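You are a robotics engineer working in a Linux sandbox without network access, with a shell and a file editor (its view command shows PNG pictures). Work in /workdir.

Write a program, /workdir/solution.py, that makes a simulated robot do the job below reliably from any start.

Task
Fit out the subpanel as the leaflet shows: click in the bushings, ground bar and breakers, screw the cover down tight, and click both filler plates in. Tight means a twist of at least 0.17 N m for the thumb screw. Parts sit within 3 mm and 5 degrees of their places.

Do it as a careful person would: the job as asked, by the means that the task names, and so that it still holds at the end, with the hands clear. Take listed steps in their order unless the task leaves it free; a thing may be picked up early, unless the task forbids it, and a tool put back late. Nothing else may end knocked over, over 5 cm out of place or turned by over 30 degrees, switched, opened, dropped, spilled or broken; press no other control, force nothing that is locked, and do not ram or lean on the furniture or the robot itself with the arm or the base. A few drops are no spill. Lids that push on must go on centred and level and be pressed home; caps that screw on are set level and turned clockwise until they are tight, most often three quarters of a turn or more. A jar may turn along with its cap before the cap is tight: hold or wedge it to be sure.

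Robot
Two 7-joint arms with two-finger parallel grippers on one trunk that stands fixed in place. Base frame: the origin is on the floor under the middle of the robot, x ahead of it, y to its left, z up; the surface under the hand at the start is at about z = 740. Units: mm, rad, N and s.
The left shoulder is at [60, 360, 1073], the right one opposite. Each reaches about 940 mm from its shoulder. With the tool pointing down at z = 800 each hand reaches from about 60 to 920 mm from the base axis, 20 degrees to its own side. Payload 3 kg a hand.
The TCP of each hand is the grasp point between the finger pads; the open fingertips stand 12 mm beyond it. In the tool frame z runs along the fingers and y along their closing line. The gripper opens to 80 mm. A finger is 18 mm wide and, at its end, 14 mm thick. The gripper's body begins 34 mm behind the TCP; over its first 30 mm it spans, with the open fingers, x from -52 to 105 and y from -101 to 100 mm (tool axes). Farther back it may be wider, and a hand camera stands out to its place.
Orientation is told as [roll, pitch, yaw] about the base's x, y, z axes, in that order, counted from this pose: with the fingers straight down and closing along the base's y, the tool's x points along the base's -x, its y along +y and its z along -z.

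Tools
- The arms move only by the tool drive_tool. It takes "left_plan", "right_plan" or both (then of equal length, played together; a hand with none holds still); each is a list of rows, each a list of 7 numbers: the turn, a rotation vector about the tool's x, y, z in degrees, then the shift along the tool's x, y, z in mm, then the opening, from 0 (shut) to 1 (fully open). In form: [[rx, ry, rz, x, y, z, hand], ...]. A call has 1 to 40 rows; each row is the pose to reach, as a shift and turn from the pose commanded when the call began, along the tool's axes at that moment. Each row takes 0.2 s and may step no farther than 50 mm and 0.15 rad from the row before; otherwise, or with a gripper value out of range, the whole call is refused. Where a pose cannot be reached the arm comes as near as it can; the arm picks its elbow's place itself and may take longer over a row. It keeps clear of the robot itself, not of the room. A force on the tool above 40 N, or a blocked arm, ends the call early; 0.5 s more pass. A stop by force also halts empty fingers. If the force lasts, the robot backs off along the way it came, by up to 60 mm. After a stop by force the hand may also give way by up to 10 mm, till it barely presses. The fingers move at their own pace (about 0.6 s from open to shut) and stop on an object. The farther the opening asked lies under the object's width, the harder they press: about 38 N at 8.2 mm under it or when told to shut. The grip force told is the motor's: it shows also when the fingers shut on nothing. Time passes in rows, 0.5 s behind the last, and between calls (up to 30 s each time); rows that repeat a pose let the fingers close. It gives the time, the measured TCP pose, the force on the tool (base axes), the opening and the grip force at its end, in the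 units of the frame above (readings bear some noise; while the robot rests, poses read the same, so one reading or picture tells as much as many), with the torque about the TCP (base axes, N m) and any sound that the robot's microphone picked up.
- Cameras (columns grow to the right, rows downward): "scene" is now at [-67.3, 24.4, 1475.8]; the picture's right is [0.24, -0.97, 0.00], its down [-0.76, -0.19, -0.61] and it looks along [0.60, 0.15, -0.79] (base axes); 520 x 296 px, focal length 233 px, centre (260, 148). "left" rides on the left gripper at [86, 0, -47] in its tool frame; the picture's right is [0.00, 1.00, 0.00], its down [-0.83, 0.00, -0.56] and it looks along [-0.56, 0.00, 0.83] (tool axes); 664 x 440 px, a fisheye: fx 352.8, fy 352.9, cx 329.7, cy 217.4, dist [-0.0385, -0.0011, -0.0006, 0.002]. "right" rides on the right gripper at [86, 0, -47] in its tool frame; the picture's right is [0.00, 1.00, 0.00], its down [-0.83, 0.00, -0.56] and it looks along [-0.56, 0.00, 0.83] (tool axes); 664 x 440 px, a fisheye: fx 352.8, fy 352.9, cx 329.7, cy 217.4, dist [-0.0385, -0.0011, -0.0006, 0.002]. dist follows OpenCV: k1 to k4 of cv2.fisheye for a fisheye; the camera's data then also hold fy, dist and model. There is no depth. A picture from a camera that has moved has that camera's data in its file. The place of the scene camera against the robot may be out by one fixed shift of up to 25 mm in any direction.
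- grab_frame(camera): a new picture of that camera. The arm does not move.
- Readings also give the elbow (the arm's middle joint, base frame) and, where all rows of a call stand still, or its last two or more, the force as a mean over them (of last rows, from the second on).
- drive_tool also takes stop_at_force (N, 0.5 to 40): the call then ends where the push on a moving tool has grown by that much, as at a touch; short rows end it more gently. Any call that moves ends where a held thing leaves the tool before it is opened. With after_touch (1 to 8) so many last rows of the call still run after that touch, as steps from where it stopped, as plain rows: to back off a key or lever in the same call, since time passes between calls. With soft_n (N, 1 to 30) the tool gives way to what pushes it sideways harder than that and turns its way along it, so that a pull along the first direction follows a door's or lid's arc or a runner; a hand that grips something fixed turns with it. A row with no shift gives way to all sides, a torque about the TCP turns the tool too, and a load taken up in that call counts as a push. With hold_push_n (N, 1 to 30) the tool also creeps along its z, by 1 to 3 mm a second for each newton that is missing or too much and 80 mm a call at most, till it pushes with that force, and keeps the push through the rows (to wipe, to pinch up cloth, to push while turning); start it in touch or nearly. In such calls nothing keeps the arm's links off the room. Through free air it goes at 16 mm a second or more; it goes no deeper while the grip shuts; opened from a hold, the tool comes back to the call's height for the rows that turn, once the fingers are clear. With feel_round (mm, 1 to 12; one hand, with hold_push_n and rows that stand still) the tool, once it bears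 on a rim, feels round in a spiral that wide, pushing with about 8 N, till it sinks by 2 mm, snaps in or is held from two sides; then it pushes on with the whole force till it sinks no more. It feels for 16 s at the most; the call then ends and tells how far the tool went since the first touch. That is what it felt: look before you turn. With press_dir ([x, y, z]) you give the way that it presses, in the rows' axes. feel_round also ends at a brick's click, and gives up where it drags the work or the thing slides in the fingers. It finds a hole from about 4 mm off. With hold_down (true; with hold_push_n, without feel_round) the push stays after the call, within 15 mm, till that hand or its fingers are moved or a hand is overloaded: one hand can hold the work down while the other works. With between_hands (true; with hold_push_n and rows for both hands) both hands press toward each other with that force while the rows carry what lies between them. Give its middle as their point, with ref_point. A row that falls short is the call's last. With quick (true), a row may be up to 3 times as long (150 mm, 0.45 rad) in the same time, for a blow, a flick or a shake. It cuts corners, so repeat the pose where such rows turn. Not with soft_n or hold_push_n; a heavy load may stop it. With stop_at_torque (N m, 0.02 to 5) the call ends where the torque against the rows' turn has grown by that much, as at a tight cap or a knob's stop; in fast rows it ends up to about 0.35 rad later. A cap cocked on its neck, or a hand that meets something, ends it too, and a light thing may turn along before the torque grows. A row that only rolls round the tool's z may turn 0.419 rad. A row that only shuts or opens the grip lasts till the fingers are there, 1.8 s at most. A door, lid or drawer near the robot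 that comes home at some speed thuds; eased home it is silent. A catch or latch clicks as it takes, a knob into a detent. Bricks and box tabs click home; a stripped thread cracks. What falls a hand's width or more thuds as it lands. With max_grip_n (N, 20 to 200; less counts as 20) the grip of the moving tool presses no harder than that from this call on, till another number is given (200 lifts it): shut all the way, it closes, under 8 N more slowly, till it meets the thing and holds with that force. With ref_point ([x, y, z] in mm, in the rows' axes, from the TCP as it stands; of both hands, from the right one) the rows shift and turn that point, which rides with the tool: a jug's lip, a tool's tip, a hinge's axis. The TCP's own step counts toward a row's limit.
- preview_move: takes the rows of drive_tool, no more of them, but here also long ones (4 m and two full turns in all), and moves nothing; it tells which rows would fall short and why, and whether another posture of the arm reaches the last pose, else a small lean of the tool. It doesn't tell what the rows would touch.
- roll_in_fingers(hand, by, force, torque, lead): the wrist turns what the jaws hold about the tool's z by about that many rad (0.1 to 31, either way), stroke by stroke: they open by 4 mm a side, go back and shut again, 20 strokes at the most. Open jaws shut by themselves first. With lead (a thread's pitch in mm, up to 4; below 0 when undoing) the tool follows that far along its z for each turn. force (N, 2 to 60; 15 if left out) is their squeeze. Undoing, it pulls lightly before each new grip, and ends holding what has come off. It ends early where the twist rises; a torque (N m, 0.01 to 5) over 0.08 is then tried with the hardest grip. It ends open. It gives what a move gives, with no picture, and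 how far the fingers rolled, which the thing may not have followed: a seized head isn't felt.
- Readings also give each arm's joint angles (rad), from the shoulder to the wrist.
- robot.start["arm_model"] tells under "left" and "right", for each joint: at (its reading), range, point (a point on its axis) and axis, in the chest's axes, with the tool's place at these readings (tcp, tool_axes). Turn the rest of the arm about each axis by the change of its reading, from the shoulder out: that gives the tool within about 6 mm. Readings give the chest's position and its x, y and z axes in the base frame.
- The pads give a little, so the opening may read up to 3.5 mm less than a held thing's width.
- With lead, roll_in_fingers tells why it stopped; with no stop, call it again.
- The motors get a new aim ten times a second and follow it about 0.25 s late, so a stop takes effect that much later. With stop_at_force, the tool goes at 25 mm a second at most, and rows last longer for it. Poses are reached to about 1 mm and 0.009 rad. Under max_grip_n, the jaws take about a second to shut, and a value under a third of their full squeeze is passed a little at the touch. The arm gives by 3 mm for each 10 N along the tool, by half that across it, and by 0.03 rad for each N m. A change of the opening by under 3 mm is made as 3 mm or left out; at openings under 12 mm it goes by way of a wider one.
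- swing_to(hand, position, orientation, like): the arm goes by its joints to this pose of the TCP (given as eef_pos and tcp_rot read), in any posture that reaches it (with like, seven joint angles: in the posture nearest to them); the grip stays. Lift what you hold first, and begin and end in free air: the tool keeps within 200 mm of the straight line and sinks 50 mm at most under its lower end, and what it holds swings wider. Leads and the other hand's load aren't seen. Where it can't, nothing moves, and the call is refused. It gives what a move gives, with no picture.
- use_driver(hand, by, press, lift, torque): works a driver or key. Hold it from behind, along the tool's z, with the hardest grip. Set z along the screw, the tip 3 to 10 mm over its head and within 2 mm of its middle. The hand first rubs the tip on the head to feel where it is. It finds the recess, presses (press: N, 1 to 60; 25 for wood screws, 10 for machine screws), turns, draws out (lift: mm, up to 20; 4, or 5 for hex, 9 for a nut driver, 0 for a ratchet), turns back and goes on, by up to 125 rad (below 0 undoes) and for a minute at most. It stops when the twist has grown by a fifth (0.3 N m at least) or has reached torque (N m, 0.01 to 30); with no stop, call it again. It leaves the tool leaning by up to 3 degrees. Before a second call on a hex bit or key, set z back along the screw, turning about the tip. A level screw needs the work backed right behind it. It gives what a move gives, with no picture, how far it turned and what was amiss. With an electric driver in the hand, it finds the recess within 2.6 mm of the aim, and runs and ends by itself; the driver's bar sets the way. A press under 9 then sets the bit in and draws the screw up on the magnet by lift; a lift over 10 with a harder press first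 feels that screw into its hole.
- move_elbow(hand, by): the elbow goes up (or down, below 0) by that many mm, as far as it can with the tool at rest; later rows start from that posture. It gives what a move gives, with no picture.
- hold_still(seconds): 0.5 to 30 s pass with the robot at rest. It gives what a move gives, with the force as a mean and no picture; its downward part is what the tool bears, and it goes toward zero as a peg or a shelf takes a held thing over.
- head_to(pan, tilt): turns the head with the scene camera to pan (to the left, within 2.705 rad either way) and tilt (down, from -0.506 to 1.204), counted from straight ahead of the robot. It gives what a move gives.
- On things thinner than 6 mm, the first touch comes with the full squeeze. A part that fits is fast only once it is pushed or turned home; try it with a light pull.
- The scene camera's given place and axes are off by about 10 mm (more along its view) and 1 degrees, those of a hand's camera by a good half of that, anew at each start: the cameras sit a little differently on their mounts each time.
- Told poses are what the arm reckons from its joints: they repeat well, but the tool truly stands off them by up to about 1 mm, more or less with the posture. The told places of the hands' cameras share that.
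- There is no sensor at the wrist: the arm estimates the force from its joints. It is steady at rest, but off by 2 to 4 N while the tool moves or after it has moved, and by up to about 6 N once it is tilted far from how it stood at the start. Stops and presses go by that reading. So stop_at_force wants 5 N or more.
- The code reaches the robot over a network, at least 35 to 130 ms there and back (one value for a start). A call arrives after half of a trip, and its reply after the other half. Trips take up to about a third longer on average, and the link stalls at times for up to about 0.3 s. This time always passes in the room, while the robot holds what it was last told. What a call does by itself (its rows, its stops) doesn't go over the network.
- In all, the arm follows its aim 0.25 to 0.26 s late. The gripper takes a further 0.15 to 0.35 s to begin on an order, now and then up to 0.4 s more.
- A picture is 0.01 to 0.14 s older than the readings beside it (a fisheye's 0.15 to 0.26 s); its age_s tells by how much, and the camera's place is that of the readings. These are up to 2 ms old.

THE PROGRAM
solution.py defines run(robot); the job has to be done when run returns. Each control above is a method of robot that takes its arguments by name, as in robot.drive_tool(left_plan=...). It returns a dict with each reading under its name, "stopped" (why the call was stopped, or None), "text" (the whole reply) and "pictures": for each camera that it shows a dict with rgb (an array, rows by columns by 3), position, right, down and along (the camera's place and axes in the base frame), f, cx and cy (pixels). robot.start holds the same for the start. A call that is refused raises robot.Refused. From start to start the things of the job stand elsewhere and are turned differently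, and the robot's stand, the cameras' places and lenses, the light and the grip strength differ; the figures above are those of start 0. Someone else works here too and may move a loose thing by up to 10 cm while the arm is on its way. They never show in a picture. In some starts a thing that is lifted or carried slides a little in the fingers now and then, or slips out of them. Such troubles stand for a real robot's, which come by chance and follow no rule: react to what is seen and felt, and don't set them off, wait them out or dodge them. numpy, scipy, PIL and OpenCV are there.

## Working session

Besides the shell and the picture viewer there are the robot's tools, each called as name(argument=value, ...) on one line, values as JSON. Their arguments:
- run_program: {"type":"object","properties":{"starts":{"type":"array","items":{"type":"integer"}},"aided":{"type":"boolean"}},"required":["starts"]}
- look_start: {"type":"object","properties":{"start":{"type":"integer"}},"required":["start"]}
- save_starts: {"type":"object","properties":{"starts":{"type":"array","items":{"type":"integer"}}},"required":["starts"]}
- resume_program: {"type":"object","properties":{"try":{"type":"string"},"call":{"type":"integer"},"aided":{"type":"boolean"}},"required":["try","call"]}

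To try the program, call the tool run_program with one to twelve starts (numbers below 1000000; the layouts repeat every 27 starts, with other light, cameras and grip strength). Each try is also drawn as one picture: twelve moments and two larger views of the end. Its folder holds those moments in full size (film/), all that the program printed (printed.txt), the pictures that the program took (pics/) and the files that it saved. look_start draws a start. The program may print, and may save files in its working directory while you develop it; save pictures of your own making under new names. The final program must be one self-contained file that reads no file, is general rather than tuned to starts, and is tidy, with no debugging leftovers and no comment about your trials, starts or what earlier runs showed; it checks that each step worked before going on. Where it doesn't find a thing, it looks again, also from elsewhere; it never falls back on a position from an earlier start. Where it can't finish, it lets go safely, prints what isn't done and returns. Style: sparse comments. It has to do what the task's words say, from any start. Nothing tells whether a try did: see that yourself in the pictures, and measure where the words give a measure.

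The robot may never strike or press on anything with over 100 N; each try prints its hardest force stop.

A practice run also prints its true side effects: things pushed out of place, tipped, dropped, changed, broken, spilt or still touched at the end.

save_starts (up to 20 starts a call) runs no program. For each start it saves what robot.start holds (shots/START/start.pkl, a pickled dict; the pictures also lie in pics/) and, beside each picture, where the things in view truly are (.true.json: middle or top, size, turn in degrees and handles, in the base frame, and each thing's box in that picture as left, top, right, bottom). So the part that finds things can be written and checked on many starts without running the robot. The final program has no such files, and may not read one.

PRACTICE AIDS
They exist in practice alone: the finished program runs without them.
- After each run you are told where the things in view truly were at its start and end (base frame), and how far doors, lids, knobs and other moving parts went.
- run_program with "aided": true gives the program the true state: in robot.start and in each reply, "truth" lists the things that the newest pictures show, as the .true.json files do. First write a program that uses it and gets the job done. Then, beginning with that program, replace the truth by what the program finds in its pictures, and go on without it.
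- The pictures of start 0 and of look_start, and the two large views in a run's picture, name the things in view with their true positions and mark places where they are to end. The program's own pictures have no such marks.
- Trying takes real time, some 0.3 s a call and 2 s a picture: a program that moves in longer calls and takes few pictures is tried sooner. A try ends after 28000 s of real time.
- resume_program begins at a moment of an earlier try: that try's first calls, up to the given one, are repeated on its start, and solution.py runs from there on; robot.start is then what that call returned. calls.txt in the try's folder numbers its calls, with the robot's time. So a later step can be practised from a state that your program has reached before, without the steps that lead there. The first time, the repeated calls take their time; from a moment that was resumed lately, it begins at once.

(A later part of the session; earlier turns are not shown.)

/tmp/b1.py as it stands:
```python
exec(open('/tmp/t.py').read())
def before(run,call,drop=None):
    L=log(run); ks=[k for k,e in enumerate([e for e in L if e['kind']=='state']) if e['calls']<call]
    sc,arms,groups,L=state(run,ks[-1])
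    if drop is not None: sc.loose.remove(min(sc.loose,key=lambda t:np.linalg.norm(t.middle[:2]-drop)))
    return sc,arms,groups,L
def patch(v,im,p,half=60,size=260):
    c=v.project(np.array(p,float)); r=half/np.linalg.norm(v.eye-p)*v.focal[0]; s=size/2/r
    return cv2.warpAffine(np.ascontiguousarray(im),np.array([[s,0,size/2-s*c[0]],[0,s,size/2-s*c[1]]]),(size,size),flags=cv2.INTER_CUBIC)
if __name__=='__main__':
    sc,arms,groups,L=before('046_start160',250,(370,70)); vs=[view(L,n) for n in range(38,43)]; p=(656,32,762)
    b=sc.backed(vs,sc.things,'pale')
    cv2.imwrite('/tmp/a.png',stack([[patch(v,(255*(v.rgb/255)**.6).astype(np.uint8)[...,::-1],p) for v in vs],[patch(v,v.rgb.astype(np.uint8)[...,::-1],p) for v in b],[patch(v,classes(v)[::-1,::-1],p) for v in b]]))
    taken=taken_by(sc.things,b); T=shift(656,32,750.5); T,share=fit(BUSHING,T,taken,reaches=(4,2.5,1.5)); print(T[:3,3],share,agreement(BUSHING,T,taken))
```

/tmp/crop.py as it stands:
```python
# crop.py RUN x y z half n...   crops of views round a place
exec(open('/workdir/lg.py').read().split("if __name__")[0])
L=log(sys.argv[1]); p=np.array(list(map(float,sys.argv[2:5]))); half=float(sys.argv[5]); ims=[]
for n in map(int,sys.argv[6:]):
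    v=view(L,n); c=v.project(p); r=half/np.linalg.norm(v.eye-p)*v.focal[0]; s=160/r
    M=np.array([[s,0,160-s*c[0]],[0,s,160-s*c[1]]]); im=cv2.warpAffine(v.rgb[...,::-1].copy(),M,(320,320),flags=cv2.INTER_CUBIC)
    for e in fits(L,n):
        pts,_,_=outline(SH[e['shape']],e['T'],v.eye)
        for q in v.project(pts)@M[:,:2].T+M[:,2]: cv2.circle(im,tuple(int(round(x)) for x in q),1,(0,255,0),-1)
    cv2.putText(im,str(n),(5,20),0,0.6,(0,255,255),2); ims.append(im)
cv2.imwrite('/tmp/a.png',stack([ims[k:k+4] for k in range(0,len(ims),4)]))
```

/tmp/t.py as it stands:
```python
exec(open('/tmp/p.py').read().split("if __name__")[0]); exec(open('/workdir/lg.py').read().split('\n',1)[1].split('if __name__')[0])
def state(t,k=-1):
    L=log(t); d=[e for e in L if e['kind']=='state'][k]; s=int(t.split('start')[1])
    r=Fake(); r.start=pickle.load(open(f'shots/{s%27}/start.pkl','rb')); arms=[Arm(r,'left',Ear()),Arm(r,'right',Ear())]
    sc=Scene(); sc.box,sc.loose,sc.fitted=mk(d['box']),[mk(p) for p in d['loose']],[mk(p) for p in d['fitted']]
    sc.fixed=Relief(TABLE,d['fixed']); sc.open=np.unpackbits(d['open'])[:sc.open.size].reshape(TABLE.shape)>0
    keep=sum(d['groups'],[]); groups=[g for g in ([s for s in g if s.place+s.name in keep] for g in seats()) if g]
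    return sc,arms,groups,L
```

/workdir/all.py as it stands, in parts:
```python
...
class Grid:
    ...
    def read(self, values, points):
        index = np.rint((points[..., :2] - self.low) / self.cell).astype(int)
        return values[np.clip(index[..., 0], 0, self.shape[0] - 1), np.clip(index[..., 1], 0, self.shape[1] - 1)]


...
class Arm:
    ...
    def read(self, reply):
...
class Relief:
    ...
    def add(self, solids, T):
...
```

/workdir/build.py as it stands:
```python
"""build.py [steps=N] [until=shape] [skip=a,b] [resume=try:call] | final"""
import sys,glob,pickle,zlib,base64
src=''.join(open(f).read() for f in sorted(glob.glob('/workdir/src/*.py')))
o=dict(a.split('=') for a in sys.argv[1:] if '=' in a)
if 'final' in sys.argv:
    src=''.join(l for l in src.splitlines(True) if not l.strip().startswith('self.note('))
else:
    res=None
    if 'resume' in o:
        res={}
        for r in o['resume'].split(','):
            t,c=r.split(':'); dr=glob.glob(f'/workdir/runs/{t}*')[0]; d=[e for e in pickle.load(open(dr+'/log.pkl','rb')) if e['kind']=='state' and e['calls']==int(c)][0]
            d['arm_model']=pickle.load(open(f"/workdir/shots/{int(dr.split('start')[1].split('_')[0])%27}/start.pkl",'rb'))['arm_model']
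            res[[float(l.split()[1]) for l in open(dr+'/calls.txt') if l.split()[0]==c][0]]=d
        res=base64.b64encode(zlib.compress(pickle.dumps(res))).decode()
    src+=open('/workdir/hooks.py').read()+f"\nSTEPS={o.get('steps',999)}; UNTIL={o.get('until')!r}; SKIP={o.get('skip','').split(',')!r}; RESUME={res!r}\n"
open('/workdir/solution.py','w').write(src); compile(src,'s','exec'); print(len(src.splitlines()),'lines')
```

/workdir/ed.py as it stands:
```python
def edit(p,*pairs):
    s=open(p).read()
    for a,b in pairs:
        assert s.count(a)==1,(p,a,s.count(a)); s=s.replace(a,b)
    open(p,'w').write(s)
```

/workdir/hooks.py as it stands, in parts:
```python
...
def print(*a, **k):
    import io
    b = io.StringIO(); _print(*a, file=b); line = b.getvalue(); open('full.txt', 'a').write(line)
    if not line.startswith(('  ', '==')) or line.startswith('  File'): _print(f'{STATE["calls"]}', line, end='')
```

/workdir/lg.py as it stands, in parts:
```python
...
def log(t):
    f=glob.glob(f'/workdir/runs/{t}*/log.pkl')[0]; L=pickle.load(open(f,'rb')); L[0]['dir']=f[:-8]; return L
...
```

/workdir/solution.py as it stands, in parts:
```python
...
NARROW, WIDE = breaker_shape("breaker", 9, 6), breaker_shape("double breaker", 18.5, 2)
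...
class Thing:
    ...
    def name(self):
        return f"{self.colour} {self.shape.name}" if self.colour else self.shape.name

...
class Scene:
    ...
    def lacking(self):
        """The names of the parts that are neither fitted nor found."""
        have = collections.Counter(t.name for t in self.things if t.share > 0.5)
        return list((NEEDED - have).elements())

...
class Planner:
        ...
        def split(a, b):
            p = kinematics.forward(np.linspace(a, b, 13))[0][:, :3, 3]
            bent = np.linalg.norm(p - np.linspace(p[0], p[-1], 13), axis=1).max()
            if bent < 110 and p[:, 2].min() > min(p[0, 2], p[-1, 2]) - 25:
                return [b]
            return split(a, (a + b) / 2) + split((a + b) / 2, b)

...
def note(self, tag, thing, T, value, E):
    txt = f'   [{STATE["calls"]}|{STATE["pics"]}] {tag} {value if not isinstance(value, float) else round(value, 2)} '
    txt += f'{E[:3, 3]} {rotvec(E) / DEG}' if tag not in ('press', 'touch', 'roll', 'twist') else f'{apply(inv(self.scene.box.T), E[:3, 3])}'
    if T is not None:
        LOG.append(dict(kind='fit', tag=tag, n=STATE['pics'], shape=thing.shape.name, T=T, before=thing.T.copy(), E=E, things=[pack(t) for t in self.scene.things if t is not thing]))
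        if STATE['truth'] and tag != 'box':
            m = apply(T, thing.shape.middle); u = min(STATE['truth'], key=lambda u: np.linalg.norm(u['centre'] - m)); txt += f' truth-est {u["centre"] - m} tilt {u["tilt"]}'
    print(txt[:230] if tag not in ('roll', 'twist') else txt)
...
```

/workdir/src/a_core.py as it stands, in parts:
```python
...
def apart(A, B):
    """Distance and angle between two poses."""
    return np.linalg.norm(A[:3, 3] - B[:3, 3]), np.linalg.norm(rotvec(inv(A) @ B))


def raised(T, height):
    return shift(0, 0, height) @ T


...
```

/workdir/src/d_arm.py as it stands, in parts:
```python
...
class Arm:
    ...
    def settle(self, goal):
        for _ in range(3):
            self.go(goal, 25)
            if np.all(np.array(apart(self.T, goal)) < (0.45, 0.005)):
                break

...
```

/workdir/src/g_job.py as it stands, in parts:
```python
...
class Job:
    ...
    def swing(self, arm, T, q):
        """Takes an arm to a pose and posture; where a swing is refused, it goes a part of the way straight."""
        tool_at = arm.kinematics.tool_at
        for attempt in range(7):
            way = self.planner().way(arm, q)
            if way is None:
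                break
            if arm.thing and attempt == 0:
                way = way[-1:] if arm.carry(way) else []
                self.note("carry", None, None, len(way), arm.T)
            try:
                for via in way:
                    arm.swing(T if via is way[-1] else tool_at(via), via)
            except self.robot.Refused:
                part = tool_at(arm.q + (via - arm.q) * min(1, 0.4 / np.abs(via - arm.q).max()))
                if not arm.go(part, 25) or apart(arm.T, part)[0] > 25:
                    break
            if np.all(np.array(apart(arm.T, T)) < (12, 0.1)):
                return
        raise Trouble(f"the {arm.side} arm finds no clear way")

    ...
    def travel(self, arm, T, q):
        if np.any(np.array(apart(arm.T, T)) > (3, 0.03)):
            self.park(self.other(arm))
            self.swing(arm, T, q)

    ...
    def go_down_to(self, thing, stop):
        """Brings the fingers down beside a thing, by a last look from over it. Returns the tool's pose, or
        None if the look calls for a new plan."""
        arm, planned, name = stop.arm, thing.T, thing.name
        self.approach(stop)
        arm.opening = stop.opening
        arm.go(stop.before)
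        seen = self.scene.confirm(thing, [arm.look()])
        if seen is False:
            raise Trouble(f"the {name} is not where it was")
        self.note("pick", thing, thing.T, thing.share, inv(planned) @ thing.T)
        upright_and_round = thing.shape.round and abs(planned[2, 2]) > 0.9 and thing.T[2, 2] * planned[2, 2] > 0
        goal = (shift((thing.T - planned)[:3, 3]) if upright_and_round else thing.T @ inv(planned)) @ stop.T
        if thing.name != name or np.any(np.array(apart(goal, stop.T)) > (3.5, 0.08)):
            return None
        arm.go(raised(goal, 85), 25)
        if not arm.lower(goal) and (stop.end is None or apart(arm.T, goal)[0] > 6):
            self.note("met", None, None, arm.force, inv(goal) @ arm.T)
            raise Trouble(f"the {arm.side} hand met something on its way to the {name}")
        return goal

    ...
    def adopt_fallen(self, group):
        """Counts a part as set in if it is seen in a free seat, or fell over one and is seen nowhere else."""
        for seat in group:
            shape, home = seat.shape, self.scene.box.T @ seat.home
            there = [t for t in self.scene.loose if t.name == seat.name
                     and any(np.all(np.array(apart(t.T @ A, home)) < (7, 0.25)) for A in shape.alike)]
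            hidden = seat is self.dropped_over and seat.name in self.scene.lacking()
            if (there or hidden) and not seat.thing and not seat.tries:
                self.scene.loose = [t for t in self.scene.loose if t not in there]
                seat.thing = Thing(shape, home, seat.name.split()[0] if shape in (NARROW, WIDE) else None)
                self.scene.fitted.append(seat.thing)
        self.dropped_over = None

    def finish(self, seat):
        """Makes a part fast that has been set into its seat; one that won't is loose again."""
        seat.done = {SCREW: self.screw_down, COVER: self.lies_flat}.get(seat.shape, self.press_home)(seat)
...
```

View /tmp/a.png

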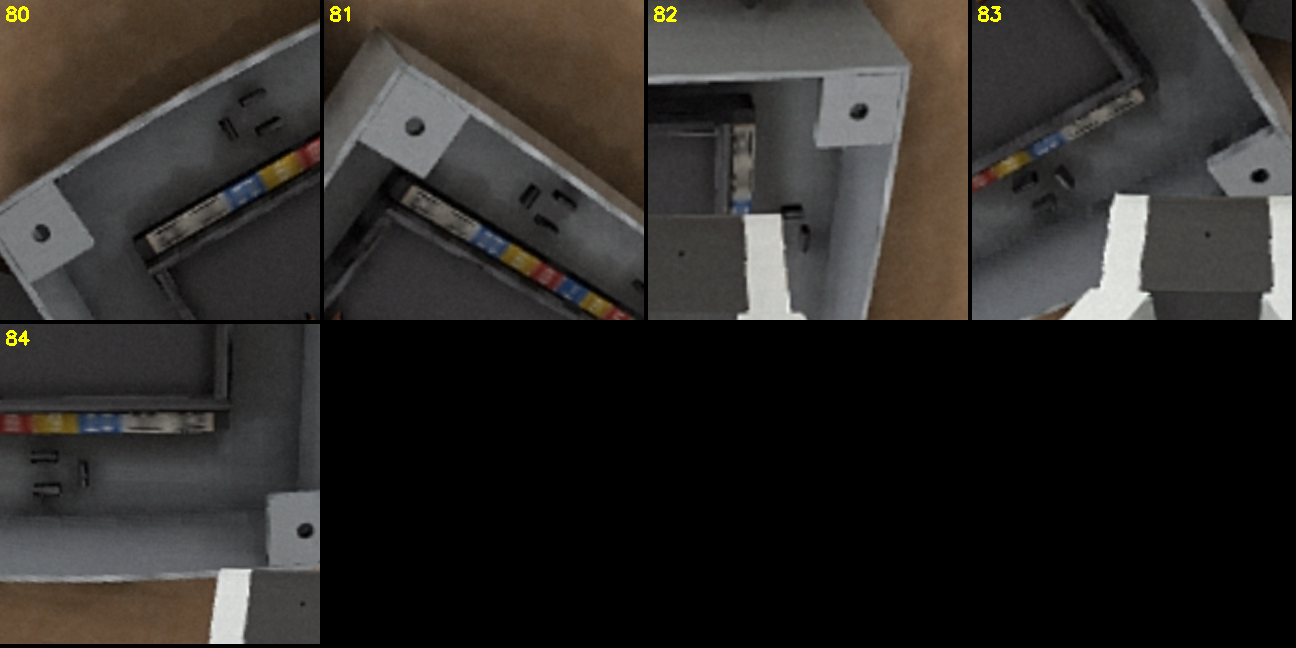

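```bash
cd /workdir; export OMP_NUM_THREADS=1; python - <<'E'
from ed import edit
edit('src/g_job.py',
("""            there = [t for t in self.scene.loose if t.name == seat.name
                     and any(np.all(np.array(apart(t.T @ A, home)) < (7, 0.25)) for A in shape.alike)]
            hidden = seat is self.dropped_over and seat.name in self.scene.lacking()
            if (there or hidden) and not seat.thing and not seat.tries:
                self.scene.loose = [t for t in self.scene.loose if t not in there]
                seat.thing = Thing(shape, home, seat.name.split()[0] if shape in (NARROW, WIDE) else None)
                self.scene.fitted.append(seat.thing)
""","""            hidden = seat is self.dropped_over and seat.name in self.scene.lacking()
            there = [t for t in self.scene.loose if t.name == seat.name and (
                hidden and t.share <= 0.5 or any(close(t.T @ spin, home, 8, 0.25) for spin in shape.alike))]
            if (there or hidden) and not seat.thing and not seat.tries:
                self.scene.loose = [t for t in self.scene.loose if t not in there]
                seat.thing = Thing(shape, home, seat.name.removesuffix(shape.name).strip())
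                self.scene.fitted.append(seat.thing)
                self.note("adopt", None, None, (seat.place, hidden, len(there)), home)
"""),
("if np.all(np.array(apart(arm.T, T)) < (12, 0.1)):","if close(arm.T, T, 12, 0.1):"),
("if np.any(np.array(apart(arm.T, T)) > (3, 0.03)):","if not close(arm.T, T, 3, 0.03):"),
("np.any(np.array(apart(goal, stop.T)) > (3.5, 0.08)):","not close(goal, stop.T, 3.5, 0.08):"))
edit('src/d_arm.py',("if np.all(np.array(apart(self.T, goal)) < (0.45, 0.005)):","if close(self.T, goal, 0.45, 0.005):"))
edit('src/a_core.py',("""def raised(T, height):""","""def close(A, B, distance, angle):
    return np.all(np.array(apart(A, B)) < (distance, angle))


def raised(T, height):"""))
E
grep -n "np.array(apart" src/*.py; grep -n "\bclose\b" src/*.py | head -20; python -V
python build.py && cat exps/stress.py >> solution.py && echo "SEED=0; WEIGHTS=[0.45,0.3,0.25]" >> solution.py; python -c "
import solution"
```

```text
src/a_core.py:75:    return np.all(np.array(apart(A, B)) < (distance, angle))
src/a_core.py:74:def close(A, B, distance, angle):
src/b_models.py:71:    pinches: list = ()     # where jaws can close on it: middle, closing line and width
src/d_arm.py:80:            if close(self.T, goal, 0.45, 0.005):
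src/g_job.py:90:            if close(arm.T, T, 12, 0.1):
src/g_job.py:100:        if not close(arm.T, T, 3, 0.03):
src/g_job.py:209:        if thing.name != name or not close(goal, stop.T, 3.5, 0.08):
src/g_job.py:437:                hidden and t.share <= 0.5 or any(close(t.T @ spin, home, 8, 0.25) for spin in shape.alike))]
Python 3.13.15
2814 lines
```

run_program(starts=[168,169,170,171], aided=true)

```text
start 168: the program ran to its end; ended at 1777 s after 1056 calls; force stops 2, the hardest at 73 N; side effects: none; picture: runs/048_start168/film.png
truly, at the start (base frame, mm): panel cover middle [588.0, 469.0, 759.0], turned -34.0 degrees; cable bushing middle [712.0, -19.0, 751.0], turned -106.0 degrees; cable bushing middle [438.0, -59.0, 751.0], turned 147.0 degrees; cable bushing middle [878.0, -384.0, 751.0], turned -66.0 degrees; cable bushing middle [781.0, -287.0, 751.0], turned 178.0 degrees; ground bar middle [768.0, 199.0, 745.0], turned -125.0 degrees; fifty amp breaker middle [415.0, -188.0, 759.0], turned -137.0 degrees; thirty amp breaker middle [637.0, -391.0, 759.0], turned 153.0 degrees; twenty amp breaker middle [563.0, -239.0, 749.0], turned 98.0 degrees; ground fault breaker middle [702.0, -161.0, 749.0], turned -69.0 degrees; fifteen amp breaker middle [379.0, -317.0, 749.0], turned -166.0 degrees; twenty amp breaker middle [919.0, -146.0, 773.0], turned -179.0 degrees; ground fault breaker middle [448.0, -411.0, 749.0], turned -78.0 degrees; fifteen amp breaker middle [883.0, -265.0, 749.0], turned -136.0 degrees; thumb screw middle [799.0, -70.0, 755.0], turned -79.0 degrees; thumb screw middle [635.0, -237.0, 755.0], turned -145.0 degrees
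truly, at the end (base frame, mm): panel cover middle [588.0, 469.0, 759.0], turned -34.0 degrees; cable bushing middle [661.0, 170.0, 756.0], turned -67.0 degrees; cable bushing middle [661.0, 110.0, 760.0], turned -87.0 degrees; cable bushing middle [661.0, 50.0, 756.0], turned 68.0 degrees; cable bushing middle [661.0, -10.0, 756.0], turned 130.0 degrees; fifty amp breaker middle [646.0, 283.0, 774.0], turned 91.0 degrees; thirty amp breaker middle [581.0, 87.0, 794.0], turned 0.0 degrees; twenty amp breaker middle [563.0, -239.0, 749.0], turned 98.0 degrees; ground fault breaker middle [702.0, -161.0, 749.0], turned -69.0 degrees; fifteen amp breaker middle [379.0, -317.0, 749.0], turned -166.0 degrees; twenty amp breaker middle [919.0, -146.0, 773.0], turned -179.0 degrees; ground fault breaker middle [448.0, -411.0, 749.0], turned -78.0 degrees; fifteen amp breaker middle [883.0, -265.0, 749.0], turned -136.0 degrees; thumb screw middle [799.0, -70.0, 755.0], turned -79.0 degrees; thumb screw middle [635.0, -237.0, 755.0], turned -145.0 degrees; thumb screw middle [797.0, 6.0, 755.0], turned -40.0 degrees
109 DROP way bushing [ 759. -205.  877.] pics 32
112 the bushing slipped out of the right hand
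168 the right hand did not get hold of the bushing
198 DROP hover bushing [655.  89. 881.] pics 45
201 the bushing slipped out of the right hand
307 the bushing does not go into hole 2
369 no hand can get at a bushing
611 the bushing is not where it was
677 DROP descent bushing [662. 111. 781.] pics 137
680 the bushing slipped out of the right hand
681 GIVE UP bushing hole 2 pics 137
818 DROP hover orange double breaker [613. 193. 924.] pics 147
821 the orange double breaker slipped out of the left hand
837 no hand can get at a orange double breaker
852 no hand can get at a orange double breaker
867 no hand can get at a orange double breaker
882 no hand can get at a orange double breaker
897 no hand can get at a orange double breaker
912 no hand can get at a orange double breaker
927 no hand can get at a orange double breaker
942 no hand can get at a orange double breaker
957 no hand can get at a orange double breaker
972 no hand can get at a orange double breaker
987 no hand can get at a orange double breaker
1002 no hand can get at a orange double breaker
1002 GIVE UP orange double breaker slot 1 pics 207
1017 the green double breaker slipped out of the right hand
1048 DROP descent green double breaker [591. 134. 866.] pics 214
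1051 the green double breaker slipped out of the left hand
1056 not done: green double breaker in slot 3
1056 not done: red breaker in slot 5
1056 not done: yellow breaker in slot 6
1056 not done: blue breaker in slot 7
1056 not done: red breaker in slot 8
1056 not done: yellow breaker in slot 9
1056 not done: blue breaker in slot 10
1056 not done: cover in the box
1056 not done: thumb screw in corner 1
1056 not done: thumb screw in corner 2
1056 not done: thumb screw in corner 3
1056 not done: thumb screw in corner 4
1056 not done: filler plate in slot 11
1056 not done: filler plate in slot 12
1056 END call 1056 t 1777.2 wall 1555 caught 4 MB 784

start 169: the program ran to its end; ended at 4794 s after 2836 calls; force stops 1, the hardest at 337 N; side effects: none; picture: runs/048_start169/film.png
truly, at the start (base frame, mm): panel cover middle [671.0, 412.0, 759.0], turned -166.0 degrees; cable bushing middle [360.0, -322.0, 751.0], turned 164.0 degrees; cable bushing middle [928.0, -339.0, 751.0], turned -97.0 degrees; cable bushing middle [344.0, -240.0, 751.0], turned 155.0 degrees; cable bushing middle [542.0, -377.0, 751.0], turned 32.0 degrees; ground bar middle [789.0, 162.0, 748.0], turned -59.0 degrees; fifty amp breaker middle [455.0, -147.0, 759.0], turned 13.0 degrees; thirty amp breaker middle [762.0, -314.0, 759.0], turned -24.0 degrees; twenty amp breaker middle [569.0, -222.0, 750.0], turned -132.0 degrees; ground fault breaker middle [667.0, -441.0, 749.0], turned -36.0 degrees; fifteen amp breaker middle [359.0, -473.0, 749.0], turned 159.0 degrees; twenty amp breaker middle [717.0, -540.0, 749.0], turned 172.0 degrees; ground fault breaker middle [736.0, -192.0, 749.0], turned -30.0 degrees; fifteen amp breaker middle [537.0, -551.0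, 749.0], turned -28.0 degrees; thumb screw middle [799.0, -35.0, 755.0], turned -49.0 degrees; thumb screw middle [560.0, -303.0, 755.0], turned -110.0 degrees
truly, at the end (base frame, mm): panel cover middle [671.0, 412.0, 759.0], turned -166.0 degrees; cable bushing middle [661.0, -50.0, 756.0], turned -84.0 degrees; cable bushing middle [661.0, 10.0, 756.0], turned -101.0 degrees; cable bushing middle [662.0, -110.0, 761.0], turned 46.0 degrees; fifty amp breaker middle [590.0, 75.0, 799.0], turned -90.0 degrees; thirty amp breaker middle [590.0, 37.0, 799.0], turned -89.0 degrees; twenty amp breaker middle [590.0, 9.0, 799.0], turned -90.0 degrees; ground fault breaker middle [667.0, -441.0, 749.0], turned -36.0 degrees; fifteen amp breaker middle [587.0, -105.0, 785.0], turned 180.0 degrees; twenty amp breaker middle [465.0, -4.0, 769.0], turned -10.0 degrees; ground fault breaker middle [590.0, -10.0, 799.0], turned -90.0 degrees; fifteen amp breaker middle [395.0, -117.0, 773.0], turned 130.0 degrees; thumb screw middle [799.0, -35.0, 755.0], turned -49.0 degrees; thumb screw middle [560.0, -303.0, 755.0], turned -110.0 degrees; thumb screw middle [822.0, -153.0, 755.0], turned 33.0 degrees
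111 DROP hover bushing [ 665. -149.  881.] pics 32
114 the bushing slipped out of the right hand
309 GIVE UP bushing hole 4 pics 92
351 the left hand did not get hold of the bushing
439 DROP hover bushing [676.  37. 881.] pics 102
442 the bushing slipped out of the right hand
463 no hand can get at a bushing
478 no hand can get at a bushing
493 no hand can get at a bushing
508 no hand can get at a bushing
523 no hand can get at a bushing
680 the ground bar slipped out of the left hand
710 DROP hover ground bar [510. -31. 883.] pics 172
713 the ground bar slipped out of the left hand
914 GIVE UP ground bar its clips pics 233
1061 the green double breaker slipped out of the left hand
1095 the green double breaker slipped out of the left hand
1125 the green double breaker slipped out of the left hand
1246 the red breaker slipped out of the right hand
1506 the red breaker slipped out of the left hand
1557 the red breaker slipped out of the left hand
1706 the blue breaker slipped out of the left hand
2064 DROP way blue breaker [ 400. -111.  899.] pics 456
2067 the blue breaker slipped out of the left hand
2068 GIVE UP blue breaker slot 7 pics 456
2836 not done: red breaker in slot 8
2836 not done: yellow breaker in slot 9
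2836 not done: blue breaker in slot 10
2836 not done: cover in the box
2836 not done: thumb screw in corner 1
2836 not done: thumb screw in corner 2
2836 not done: thumb screw in corner 3
2836 not done: thumb screw in corner 4
2836 not done: filler plate in slot 11
2836 not done: filler plate in slot 12
2836 END call 2836 t 4793.8 wall 4219 caught 7 MB 840

start 170: the program ran to its end; ended at 4835 s after 2431 calls; force stops 3, the hardest at 42 N; side effects: lc breaker5 on the floor; picture: runs/048_start170/film.png
truly, at the start (base frame, mm): panel cover middle [636.0, 511.0, 759.0], turned -66.0 degrees; cable bushing middle [707.0, -357.0, 751.0], turned -168.0 degrees; cable bushing middle [775.0, 79.0, 751.0], turned -42.0 degrees; cable bushing middle [627.0, -420.0, 751.0], turned -122.0 degrees; cable bushing middle [904.0, -162.0, 751.0], turned 54.0 degrees; ground bar middle [749.0, 203.0, 745.0], turned -91.0 degrees; fifty amp breaker middle [659.0, -254.0, 759.0], turned 108.0 degrees; thirty amp breaker middle [337.0, -61.0, 759.0], turned -141.0 degrees; twenty amp breaker middle [561.0, -260.0, 773.0], turned -91.0 degrees; ground fault breaker middle [543.0, -151.0, 749.0], turned 142.0 degrees; fifteen amp breaker middle [426.0, -353.0, 749.0], turned -85.0 degrees; twenty amp breaker middle [537.0, -362.0, 749.0], turned 62.0 degrees; ground fault breaker middle [652.0, -134.0, 773.0], turned 81.0 degrees; fifteen amp breaker middle [403.0, -179.0, 749.0], turned 82.0 degrees; thumb screw middle [792.0, -84.0, 755.0], turned -151.0 degrees; thumb screw middle [788.0, -152.0, 755.0], turned -86.0 degrees
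truly, at the end (base frame, mm): panel cover middle [520.0, 491.0, 759.0], turned 90.0 degrees; cable bushing middle [661.0, 170.0, 756.0], turned -14.0 degrees; cable bushing middle [661.0, -10.0, 757.0], turned -23.0 degrees; cable bushing middle [661.0, 50.0, 756.0], turned 101.0 degrees; ground bar middle [515.0, 80.0, 760.0], turned 90.0 degrees; fifty amp breaker middle [590.0, 175.0, 799.0], turned -90.0 degrees; thirty amp breaker middle [590.0, 136.0, 799.0], turned -90.0 degrees; twenty amp breaker middle [590.0, 108.0, 799.0], turned -90.0 degrees; ground fault breaker middle [532.0, 48.0, 806.0], turned -90.0 degrees; fifteen amp breaker middle [590.0, 70.0, 799.0], turned -90.0 degrees; ground fault breaker middle [590.0, 89.0, 799.0], turned -90.0 degrees; fifteen amp breaker middle [590.0, 13.0, 799.0], turned -90.0 degrees; thumb screw middle [792.0, -84.0, 755.0], turned -151.0 degrees; thumb screw middle [788.0, -152.0, 755.0], turned -86.0 degrees; thumb screw middle [851.0, -241.0, 755.0], turned 87.0 degrees; thumb screw middle [773.0, -299.0, 755.0], turned 3.0 degrees
113 DROP hover bushing [675. -39. 881.] pics 32
116 the bushing slipped out of the right hand
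145 DROP way bushing [ 576. -480.  879.] pics 38
148 the bushing slipped out of the right hand
231 DROP way bushing [388.  87. 881.] pics 46
234 the bushing slipped out of the right hand
287 the bushing does not go into hole 3
346 the bushing does not go into hole 2
541 DROP descent bushing [661. -10. 832.] pics 93
544 the bushing slipped out of the right hand
653 GIVE UP bushing hole 4 pics 125
742 no hand can get at a bushing
930 DROP way ground bar [414. 124. 877.] pics 169
933 the ground bar slipped out of the right hand
1010 DROP descent ground bar [516.  80. 782.] pics 176
1013 the ground bar slipped out of the right hand
1117 GIVE UP ground bar its clips pics 208
1364 DROP way red breaker [386.  22. 927.] pics 220
1367 the red breaker slipped out of the left hand
1469 GIVE UP red breaker slot 8 pics 252
1527 DROP hover yellow breaker [550.  48. 924.] pics 255
1530 the yellow breaker slipped out of the left hand
1632 GIVE UP yellow breaker slot 9 pics 287
1721 the cover does not go into the box
1786 the cover does not go into the box
2431 not done: cover in the box
2431 not done: thumb screw in corner 1
2431 not done: thumb screw in corner 2
2431 not done: thumb screw in corner 3
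2431 not done: thumb screw in corner 4
2431 not done: filler plate in slot 11
2431 not done: filler plate in slot 12
2431 END call 2431 t 4834.8 wall 4627 caught 9 MB 804

start 171: the program ran to its end; ended at 1286 s after 716 calls; force stops 0; side effects: none; picture: runs/048_start171/film.png
truly, at the start (base frame, mm): panel cover middle [484.0, 366.0, 759.0], turned -22.0 degrees; cable bushing middle [741.0, -135.0, 751.0], turned -91.0 degrees; cable bushing middle [800.0, -201.0, 751.0], turned -107.0 degrees; cable bushing middle [471.0, -421.0, 751.0], turned 128.0 degrees; cable bushing middle [709.0, -454.0, 751.0], turned -42.0 degrees; ground bar middle [559.0, 172.0, 745.0], turned 171.0 degrees; fifty amp breaker middle [474.0, -539.0, 759.0], turned 178.0 degrees; thirty amp breaker middle [418.0, -115.0, 759.0], turned -39.0 degrees; twenty amp breaker middle [633.0, -505.0, 749.0], turned -75.0 degrees; ground fault breaker middle [733.0, -333.0, 749.0], turned -100.0 degrees; fifteen amp breaker middle [562.0, -278.0, 749.0], turned 9.0 degrees; twenty amp breaker middle [458.0, -333.0, 749.0], turned -11.0 degrees; ground fault breaker middle [424.0, -226.0, 749.0], turned -102.0 degrees; fifteen amp breaker middle [586.0, -404.0, 749.0], turned -24.0 degrees; thumb screw middle [817.0, -49.0, 755.0], turned -69.0 degrees; thumb screw middle [716.0, -204.0, 755.0], turned 128.0 degrees
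truly, at the end (base frame, mm): 
111 DROP descent bushing [ 660. -110.  783.] pics 32
114 the bushing slipped out of the right hand
154 DROP hover bushing [665. -41. 881.] pics 38
157 the bushing slipped out of the right hand
293 DROP way bushing [ 655. -424.  903.] pics 76
296 the bushing slipped out of the right hand
297 GIVE UP bushing hole 3 pics 76
509 DROP descent ground bar [515. -20. 825.] pics 89
512 the ground bar slipped out of the right hand
530 no hand can get at a ground bar
545 no hand can get at a ground bar
560 no hand can get at a ground bar
575 no hand can get at a ground bar
590 no hand can get at a ground bar
605 no hand can get at a ground bar
620 no hand can get at a ground bar
635 no hand can get at a ground bar
650 no hand can get at a ground bar
665 no hand can get at a ground bar
680 no hand can get at a ground bar
695 no hand can get at a ground bar
695 GIVE UP ground bar its clips pics 149
716 not done: orange double breaker in slot 1
716 not done: green double breaker in slot 3
716 not done: red breaker in slot 5
716 not done: yellow breaker in slot 6
716 not done: blue breaker in slot 7
716 not done: red breaker in slot 8
716 not done: yellow breaker in slot 9
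716 not done: blue breaker in slot 10
716 not done: cover in the box
716 not done: thumb screw in corner 1
716 not done: thumb screw in corner 2
716 not done: thumb screw in corner 3
716 not done: thumb screw in corner 4
716 not done: filler plate in slot 11
716 not done: filler plate in slot 12
716 END call 716 t 1285.8 wall 1159 caught 3 MB 752
```

```bash
cd /workdir; for r in 168 169 170; do echo == $r; grep -n "stopped" runs/048_start$r/full.txt | cut -c1-220; done; grep -n "" runs/048_start169/full.txt | grep -B22 -A12 "337" | cut -c1-200 | head -90
```

```text
== 168
109:      [682] swing_to stopped (right hand): the force on the tool passed its limit at 73 N (the readings are from after the stop) [678.6  82.5 814.9]
110:      [683] swing_to stopped (right hand): the force on the tool passed its limit at 51 N (the readings are from after the stop) [680.   55.1 821.7]
186:      [1017] swing_to stopped (right hand): the held thing left the tool [371.9  38.9 923.9]
== 169
23:      [331] drive_tool stopped in row 2 (left hand): it sank and bears again, or is held from two sides 
40:      [391] drive_tool stopped in row 2 (left hand): it sank and bears again, or is held from two sides 
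92:      [680] drive_tool stopped in row 4 (left hand): the held thing left the tool 
138:      [997] drive_tool stopped in row 13 (left hand): the force on the tool passed its limit at 337 N (the readings are from after the stop) 
140:      [999] drive_tool stopped in row 2 (left hand): it sank and bears again, or is held from two sides 
164:      [1061] drive_tool stopped in row 4 (left hand): the held thing left the tool 
172:      [1095] drive_tool stopped in row 13 (left hand): the held thing left the tool 
178:      [1125] drive_tool stopped in row 3 (left hand): the held thing left the tool 
196:      [1185] drive_tool stopped in row 2 (left hand): it sank and bears again, or is held from two sides 
219:      [1246] drive_tool stopped in row 8 (right hand): the held thing left the tool 
239:      [1506] drive_tool stopped in row 9 (left hand): the held thing left the tool 
253:      [1557] drive_tool stopped in row 10 (left hand): the held thing left the tool 
283:      [1658] drive_tool stopped in row 2 (left hand): it sank and bears again, or is held from two sides 
303:      [1706] drive_tool stopped in row 8 (left hand): the held thing left the tool 
== 170
65:      [344] drive_tool stopped in row 2 (left hand): the force on the tool passed its limit at 40 N (the readings are from after the stop) 
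67:      [345] drive_tool stopped in row 2 (left hand): the force on the tool passed its limit at 40 N (the readings are from after the stop) 
83:      [477] drive_tool stopped in row 2 (left hand): it sank and bears again, or is held from two sides 
303:      [1671] drive_tool stopped in row 2 (left hand): it sank and bears again, or is held from two sides 
308:      [1675] drive_tool stopped in row 12 (left hand): the force on the tool passed its limit at 42 N (the readings are from after the stop) 
311:      [1682] drive_tool stopped in row 2 (left hand): it sank and bears again, or is held from two sides 
323:      [1710] drive_tool stopped in row 2 (left hand): it sank and bears again, or is held from two sides 
326:      [1711] drive_tool stopped in row 2 (left hand): it sank and bears again, or is held from two sides 
103:   [805|199] look ['ground bar'] [ 479.7 -110.4  740. ] [0. 0. 0.]
104:   [820|204] look ['ground bar'] [701.1 -88.3 740. ] [0. 0. 0.]
105:   [835|209] look ['ground bar'] [ 554.4 -187.7  740. ] [0. 0. 0.]
106:   [850|214] look ['ground bar'] [ 701.8 -161.9  740. ] [0. 0. 0.]
107:   [865|219] look ['ground bar'] [ 610.7 -191.9  740. ] [0. 0. 0.]
108:   [880|224] look ['ground bar'] [ 482.7 -166.4  740. ] [0. 0. 0.]
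109:   [896|228] look ['ground bar'] [882.  650.  757.4] [0. 0. 0.]
110:   [914|233] look ['ground bar'] [ 657.  -106.   765.5] [0. 0. 0.]
111:GIVE UP ground bar its clips pics 233
112:== call 914 t=1713 wall=1662 orange double breaker
113:  pick orange double breaker left [ 442. -188.  764.] tilt 30 w 41.0 
114:   [921|234] pick 0.81 [ 0.   0.6 -0.9] [-0.1  0.   0. ] truth-est [-0.4 -1.2  0.5] tilt 90
115:  put_down  left [369.  86. 764.] tilt 29 w 41.0 
116:   [927|234] carry 1 [366.2  86.2 888.9] [ -93.5 -122.7  -25.5]
117:   [931|234] down 0.41 [ 0.5 -0.1 -0.2] [ 0.4 -0.1  0.3]
118:== call 934 t=1764 wall=1700 orange double breaker
119:  pick orange double breaker left [393. 136. 768.] tilt 30 w 42.0 
120:   [938|235] pick 0.93 [ 0.  -0.4  1.3] [  0.   -1.1 180. ] truth-est [-1.5 -0.6  0.5] tilt 90
121:== call 938 t=1771 wall=1705 orange double breaker
122:  pick orange double breaker right [367.  95. 768.] tilt 0 w 41.0 
123:   [945|236] pick 0.89 [ 0.   0.4 -0.1] [-0.1 -0.  -0. ] truth-est [-1.5 -0.1  0.5] tilt 90
124:  put_down  right [336.  14. 768.] tilt 0 w 41.0 
125:   [951|236] carry 1 [337.4  13.7 893.9] [-23.3 178.3   0.5]
126:   [955|236] down 0.5 [-0.   0.7 -0.5] [-0.1 -0.1 -0. ]
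127:== call 958 t=1810 wall=1734 orange double breaker
128:  pick orange double breaker right [376. -12. 762.] tilt 22 w 42.0 
129:   [962|237] pick 0.89 [ 0.  -0.  -0.1] [-0.5 -0.  -0. ] truth-est [-0.7  1.   0.5] tilt 90
130:  put_down  right [368. -19. 795.] tilt 67 w 42.0 
131:   [969|237] carry 1 [368.5 -18.6 920.1] [132.3 -35.5  88.5]
132:   [973|237] down 1.11 [ 1.3 -0.   0.2] [-0.2  0.  -0.3]
133:== call 976 t=1845 wall=1765 orange double breaker
134:  pick orange double breaker left [370. -20. 794.] tilt 0 w 42.0 
135:   [983|238] pick 0.93 [ 0.5 -0.7  0. ] [-0. -0. -0.] truth-est [ 0.1 -0.9  0. ] tilt 0
136:  install  left [591.  75. 820.] tilt 0 w 42.0 slot 1
137:   [990|238] carry 1 [590.   76.3 945.5] [127.  127.4   0.4]
138:      [997] drive_tool stopped in row 13 (left hand): the force on the tool passed its limit at 337 N (the readings are from after the stop) 
139:   [998|238] feel 7.0 [ 2.  -0.3  7. ] [0. 0. 0.]
140:      [999] drive_tool stopped in row 2 (left hand): it sank and bears again, or is held from two sides 
141:   [999|238] round 1.5 [ 0.5 -1.1  1.5] [0. 0. 0.]
142:   [1000|238] press (12, False) [-94.   -0.7  81. ]
143:   [1001|238] press (20, False) [-94.   -0.6  81. ]
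144:      [1002] drive_tool heard: snap 
145:   [1002|238] press (28, True) [-94.5  -1.   79.8]
146:== call 1007 t=1903 wall=1817 green double breaker
147:  pick green double breaker right [ 733. -330.  766.] tilt 0 w 41.0 
148:   [1013|239] pick 0.84 [ 0.  -0.4 -0.8] [-0.2 -0.   0. ] truth-est [-0.6 -0.   0.5] tilt 90
149:  put_down  right [342.  60. 766.] tilt 0 w 41.0 
150:   [1021|239] carry 1 [344.   60.5 892.1] [ 23.7 178.1   0.2]
--
315:   [1996|444] look ['red breaker', 'blue breaker'] [699.1  97.2 740. ] [0. 0. 0.]
316:   [2013|449] look ['red breaker', 'blue breaker'] [210. 431. 755.] [0. 0. 0.]
317:   [2031|454] look ['red breaker', 'blue breaker'] [210. -79. 755.] [0. 0. 0.]
318:== call 2031 t=3610 wall=3244 blue breaker
319:  pick blue breaker right [ 554. -569.  758.] tilt 30 w 42 
320:   [2036|455] pick 0.94 [0.  0.6 0.4] [0. 0. 0.] truth-est [0.  1.9 0. ] tilt 90
321:  put_down  right [ 368. -131.  797.] tilt 60 w 42 
322:   [2044|455] carry 1 [ 367.5 -131.6  921.9] [104.  -80.   60.4]
323:   [2048|455] down 1.26 [ 1.3  0.1 -0.2] [-0.1  0.  -0. ]
324:== call 2051 t=3646 wall=3273 blue breaker
325:  pick blue breaker left [ 369. -138.  794.] tilt 0 w 42 
326:   [2057|456] pick 0.98 [0.4 0.4 0. ] [-0.  0.  0.] truth-est [ 0.5 -1.3  0. ] tilt 0
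327:   [2063|456] carry 1 [ 398.6 -110.4  920.3] [-162.8   76.4    0.2]
328:DROP way blue breaker [ 400. -111.  899.] pics 456
329:      [2065] drive_tool heard: thud 
330:the blue breaker slipped out of the left hand
331:GIVE UP blue breaker slot 7 pics 456
332:   [2136|478] look ['red breaker'] [481.9 -22.6 740. ] [0. 0. 0.]
333:   [2151|483] look ['red breaker'] [700.7 -83.2 740. ] [0. 0. 0.]
334:   [2169|488] look ['red breaker'] [481.9  54.9 740. ] [0. 0. 0.]
335:   [2184|493] look ['red breaker'] [698.6  97.  740. ] [0. 0. 0.]
336:   [2199|498] look ['red breaker'] [210. 425. 755.] [0. 0. 0.]
337:   [2217|503] look ['red breaker'] [210. -79. 755.] [0. 0. 0.]
338:   [2288|525] look ['red breaker'] [481.7 -23.7 740. ] [0. 0. 0.]
339:   [2303|530] look ['red breaker'] [700.5 -86.1 740. ] [0. 0. 0.]
340:   [2321|535] look ['red breaker'] [481.6  54.3 740. ] [0. 0. 0.]
341:   [2336|540] look ['red breaker'] [698.8  97.3 740. ] [0. 0. 0.]
342:   [2355|545] look ['red breaker'] [210. 434. 755.] [0. 0. 0.]
343:   [2373|550] look ['red breaker'] [210. -79. 755.] [0. 0. 0.]
344:   [2444|572] look ['red breaker'] [481.7 -23.6 740. ] [0. 0. 0.]
345:   [2459|577] look ['red breaker'] [700.6 -83.6 740. ] [0. 0. 0.]
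346:   [2477|582] look ['red breaker'] [482.  56. 740.] [0. 0. 0.]
347:   [2492|587] look ['red breaker'] [698.8  97.3 740. ] [0. 0. 0.]
348:   [2507|592] look ['red breaker'] [210. 422. 755.] [0. 0. 0.]
349:   [2524|597] look ['red breaker'] [210. -79. 755.] [0. 0. 0.]
```

```bash
cd /workdir; grep -o "passed its limit at [0-9]* N" -H runs/*/full.txt | awk '{print $1,$5}' | sed 's/runs\///; s/\/full.txt:passed//' | awk '$2>=48' | tr '\n' ';'; echo; sed -n 1,102p runs/048_start169/full.txt | cut -c1-170 | sed -n '60,102p'; sed -n '995,1000p' runs/048_start169/calls.txt | cut -c1-250; ls runs/048_start169 runs/048_start169/film; sed -n 95,112p runs/048_start168/full.txt | cut -c1-170
```

```text
035_start103 49;035_start103 52;039_start129 51;040_start132 51;048_start168 73;048_start168 51;048_start169 337;
== call 463 t=824 wall=781 bushing
no hand can get at a bushing
   [478|112] look [] [652.   37.5 760.9] [0. 0. 0.]
== call 478 t=873 wall=844 bushing
no hand can get at a bushing
   [493|117] look [] [652.7  38.5 761.1] [0. 0. 0.]
== call 493 t=920 wall=901 bushing
no hand can get at a bushing
   [508|122] look [] [652.4  38.  760.8] [0. 0. 0.]
== call 508 t=969 wall=963 bushing
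no hand can get at a bushing
   [523|127] look [] [652.4  38.3 762.1] [0. 0. 0.]
== call 523 t=1018 wall=1023 bushing
no hand can get at a bushing
   [538|132] look ['bushing'] [652.1  38.2 762.7] [0. 0. 0.]
   [606|154] look ['bushing'] [ 479.5 -110.9  740. ] [0. 0. 0.]
   [621|159] look ['bushing'] [ 553.3 -187.6  740. ] [0. 0. 0.]
   [636|164] look [] [700.6 -89.2 740. ] [0. 0. 0.]
== call 636 t=1232 wall=1240 bushing
  pick bushing left [653.  36. 779.] tilt 13 w 27.4 
   [643|165] pick 0.6 [ 0. -0.  0.] [ 0. -0. -0.] truth-est [-0.7 -3.1  1.4] tilt 0
  install  left [662.  10. 774.] tilt 0 w 27.4 hole 2
   [650|165] carry 1 [662.1  10.4 900. ] [  -0.4 -179.6   -0.2]
   [656|165] feel 2.97 [0.5 0.5 3. ] [0. 0. 0.]
   [664|165] touch 0.2 [-29.8  71.4  39.7]
      [665] drive_tool heard: snap 
   [665|165] press (12, True) [-30.   70.6  38.4]
== call 668 t=1303 wall=1284 ground bar
  pick ground bar left [763. 207. 757.] tilt 15 w 10 
   [672|166] pick 0.96 [-0.7  0.3  0. ] [ 0.  -0.   0.1] truth-est [-0.5 -0.7  0. ] tilt 0
  put_down  left [334.   4. 757.] tilt 14 w 10 
      [680] drive_tool heard: thud 
      [680] drive_tool stopped in row 4 (left hand): the held thing left the tool 
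the ground bar slipped out of the left hand
   [698|171] look [] [518.3 185.4 859.3] [0. 0. 0.]
== call 698 t=1356 wall=1335 ground bar
  pick ground bar left [597. 253. 760.] tilt 0 w 10 
   [702|172] pick 0.96 [-0.8 -0.2  0. ] [ 0. -0.  0.] truth-est [ 1.  -0.4  0. ] tilt 0
   [708|172] carry 1 [519.9 -12.3 895.7] [-120.9 -121.1   12.3]
DROP hover ground bar [510. -31. 883.] pics 172
      [711] drive_tool heard: thud 
the ground bar slipped out of the left hand
   [734|177] look ['ground bar'] [513.1 -22.4 895.1] [0. 0. 0.]
995 1882.1 s drive_tool
996 1882.9 s drive_tool
997 1885.9 s drive_tool
998 1886.7 s drive_tool
999 1889.3 s drive_tool
1000 1891.0 s drive_tool
runs/048_start169:
calls.txt
film
film.png
full.txt
log.pkl
pics
printed.txt
solution.py

runs/048_start169/film:
00_0s.png
01_90s.png
02_224s.png
03_459s.png
04_865s.png
05_1182s.png
06_1798s.png
07_2451s.png
08_3175s.png
09_3706s.png
10_4325s.png
11_4794s.png
  pass_over  right [508.  -0. 977.] tilt 61 w 27.4 
   [641|136] carry 1 [503.6  15.1 975. ] [ 80.5 100.6 -45.8]
  put_down  right [370.  40. 764.] tilt 0 w 27.4 
   [657|136] carry 1 [369.7  39.9 889.7] [ -46.4 -173.9    0.2]
   [661|136] down -0.6 [-0.6  0.4  0.6] [-0.1 -0.4 -0.1]
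== call 664 t=1171 wall=1064 bushing
  pick bushing right [370.  40. 770.] tilt 0 w 27.4 
   [668|137] pick 1.0 [1.1 0.4 0. ] [-0.   0.   0.8] truth-est [-1.1  0.2 -0.5] tilt 0
   [675|137] carry 1 [662.  110.9 901.1] [   0.4 -179.8    0.2]
DROP descent bushing [662. 111. 781.] pics 137
the bushing slipped out of the right hand
GIVE UP bushing hole 2 pics 137
== call 681 t=1200 wall=1083 ground bar
  push ground bar left [780. 157. 758.] tilt 11 w 0.0 (np.int64(24), array([-17.7,  94.3,   0. ]))
      [682] swing_to stopped (right hand): the force on the tool passed its limit at 73 N (the readings are from after the stop) [678.6  82.5 814.9]
      [683] swing_to stopped (right hand): the force on the tool passed its limit at 51 N (the readings are from after the stop) [680.   55.1 821.7]
   [690|138] pick 0.57 [0.2 0.  0.7] [0.  0.4 0. ] truth-est [ 1.1 -1.4  0. ] tilt 90
   [693|138] pushed None [-0.3  0.6  0.1] [ 0.3 -0.1 -0.4]
```

```bash
cd /workdir; export OMP_NUM_THREADS=1; python /tmp/dr.py '048*'
```

```text
048_start168 32 way bushing ([759.0, -205.0, 751.0], 178.0, 0) [285. 168.  11.]
048_start168 45 hover bushing ([663.0, 93.0, 764.0], 33.0, 90) [-13.  72.  24.]
048_start168 137 descent bushing ([661.0, 110.0, 760.0], -87.0, 56) [-30.  70.  20.]
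048_start168 147 hover orange double breaker ([646.0, 283.0, 774.0], 91.0, 138) [-203.   55.   34.]
048_start168 214 descent green double breaker None [-53.   0.  20.]Traceback (most recent call last):
  File "/tmp/dr.py", line 23, in <module>
    ims=[patch(v,(255*(v.rgb/255)**.7).astype(np.uint8)[...,::-1],p,SH[d['shape']].radius*1.1+22,200) for v in (view(L,n) for n in ns[:3])]
                                                                                                               ^^^^^^^^^^^^^^^^^^^^^^^^^^^
  File "/tmp/dr.py", line 23, in <genexpr>
    ims=[patch(v,(255*(v.rgb/255)**.7).astype(np.uint8)[...,::-1],p,SH[d['shape']].radius*1.1+22,200) for v in (view(L,n) for n in ns[:3])]
                                                                                                                ~~~~^^^^^
  File "<string>", line 4, in view
IndexError: list index out of range
```

View /tmp/a.png

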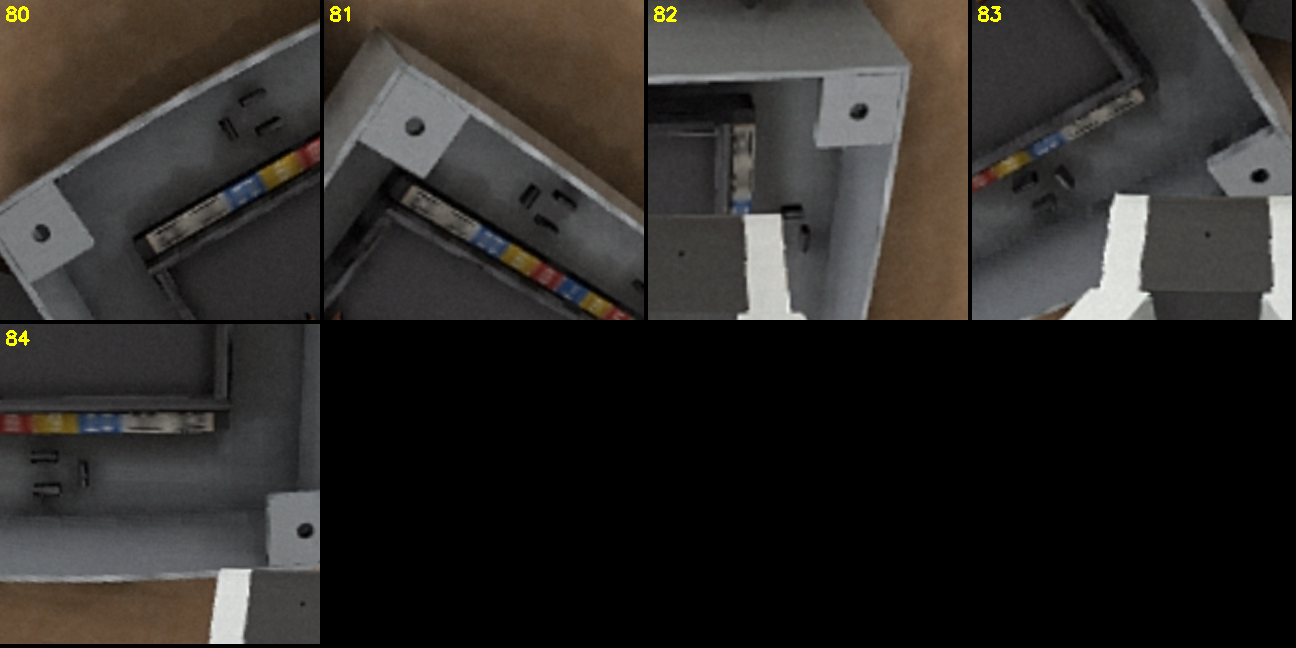

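```bash
cd /workdir; export OMP_NUM_THREADS=1; cat > /tmp/q.py <<'E'
exec(open('/tmp/t.py').read())
L=log('048_start169'); seen=set()
for e in L:
    if e['kind']=='view':
        for t in e['truth']:
            if 'bar' in t['name'] and tuple(t['centre']) not in seen: seen.add(tuple(t['centre'])); print(e['n'],t['centre'],t['yaw'],t['tilt'])
E
python /tmp/q.py; grep -h -A1 "install.*slot 1$" runs/04[0-8]*/full.txt >/dev/null; grep -h -A4 "install.*slot 1$" runs/04[0-8]*/full.txt | grep "feel" | cut -c1-70 | awk '{print $3,$4,$5,$6}' | tr '\n' ';'; python /tmp/crop.py 048_start169 560 0 770 170 173 174 175 176 177 229 230 231
```

```text
1 [789.0, 162.0, 748.0] -59.0 0
167 [591.0, 248.0, 748.0] 31.0 0
173 [510.0, -16.0, 764.0] 99.0 109
8.4 [ 0.7 -0.;1.3 [ 0.1 -0.2;1.2 [-0.5 0.6 1.2];1.4 [0.4 1.2 1.4];6.8 [0.8 0.3 6.8];1.3 [1.3 0.2 1.3];1.4 [ 0.9 -0.1;1.3 [-0.2 0.5 1.3];1.5 [0.6 0.2 1.5];1.2 [0.8 0.9 1.2];1.5 [0.9 0.1 1.5];1.2 [ 0.1 -0.4;1.1 [0.6 0.1 1.1];1.2 [0.1 0.1 1.2];1.3 [ 0.1 -0.;1.4 [0.7 0.2 1.4];1.1 [ 0.5 -0.7;1.4 [0.6 0.1 1.4];1.5 [-0.5 0.3 1.5];1.3 [ 0.3 -0.8;1.3 [0.2 0.1 1.3];1.7 [0.6 0.5 1.7];6.4 [-0.5 -0.6 6.4];7.0 [ 2. -0.3;1.4 [-0.3 -0. 1.4];
```

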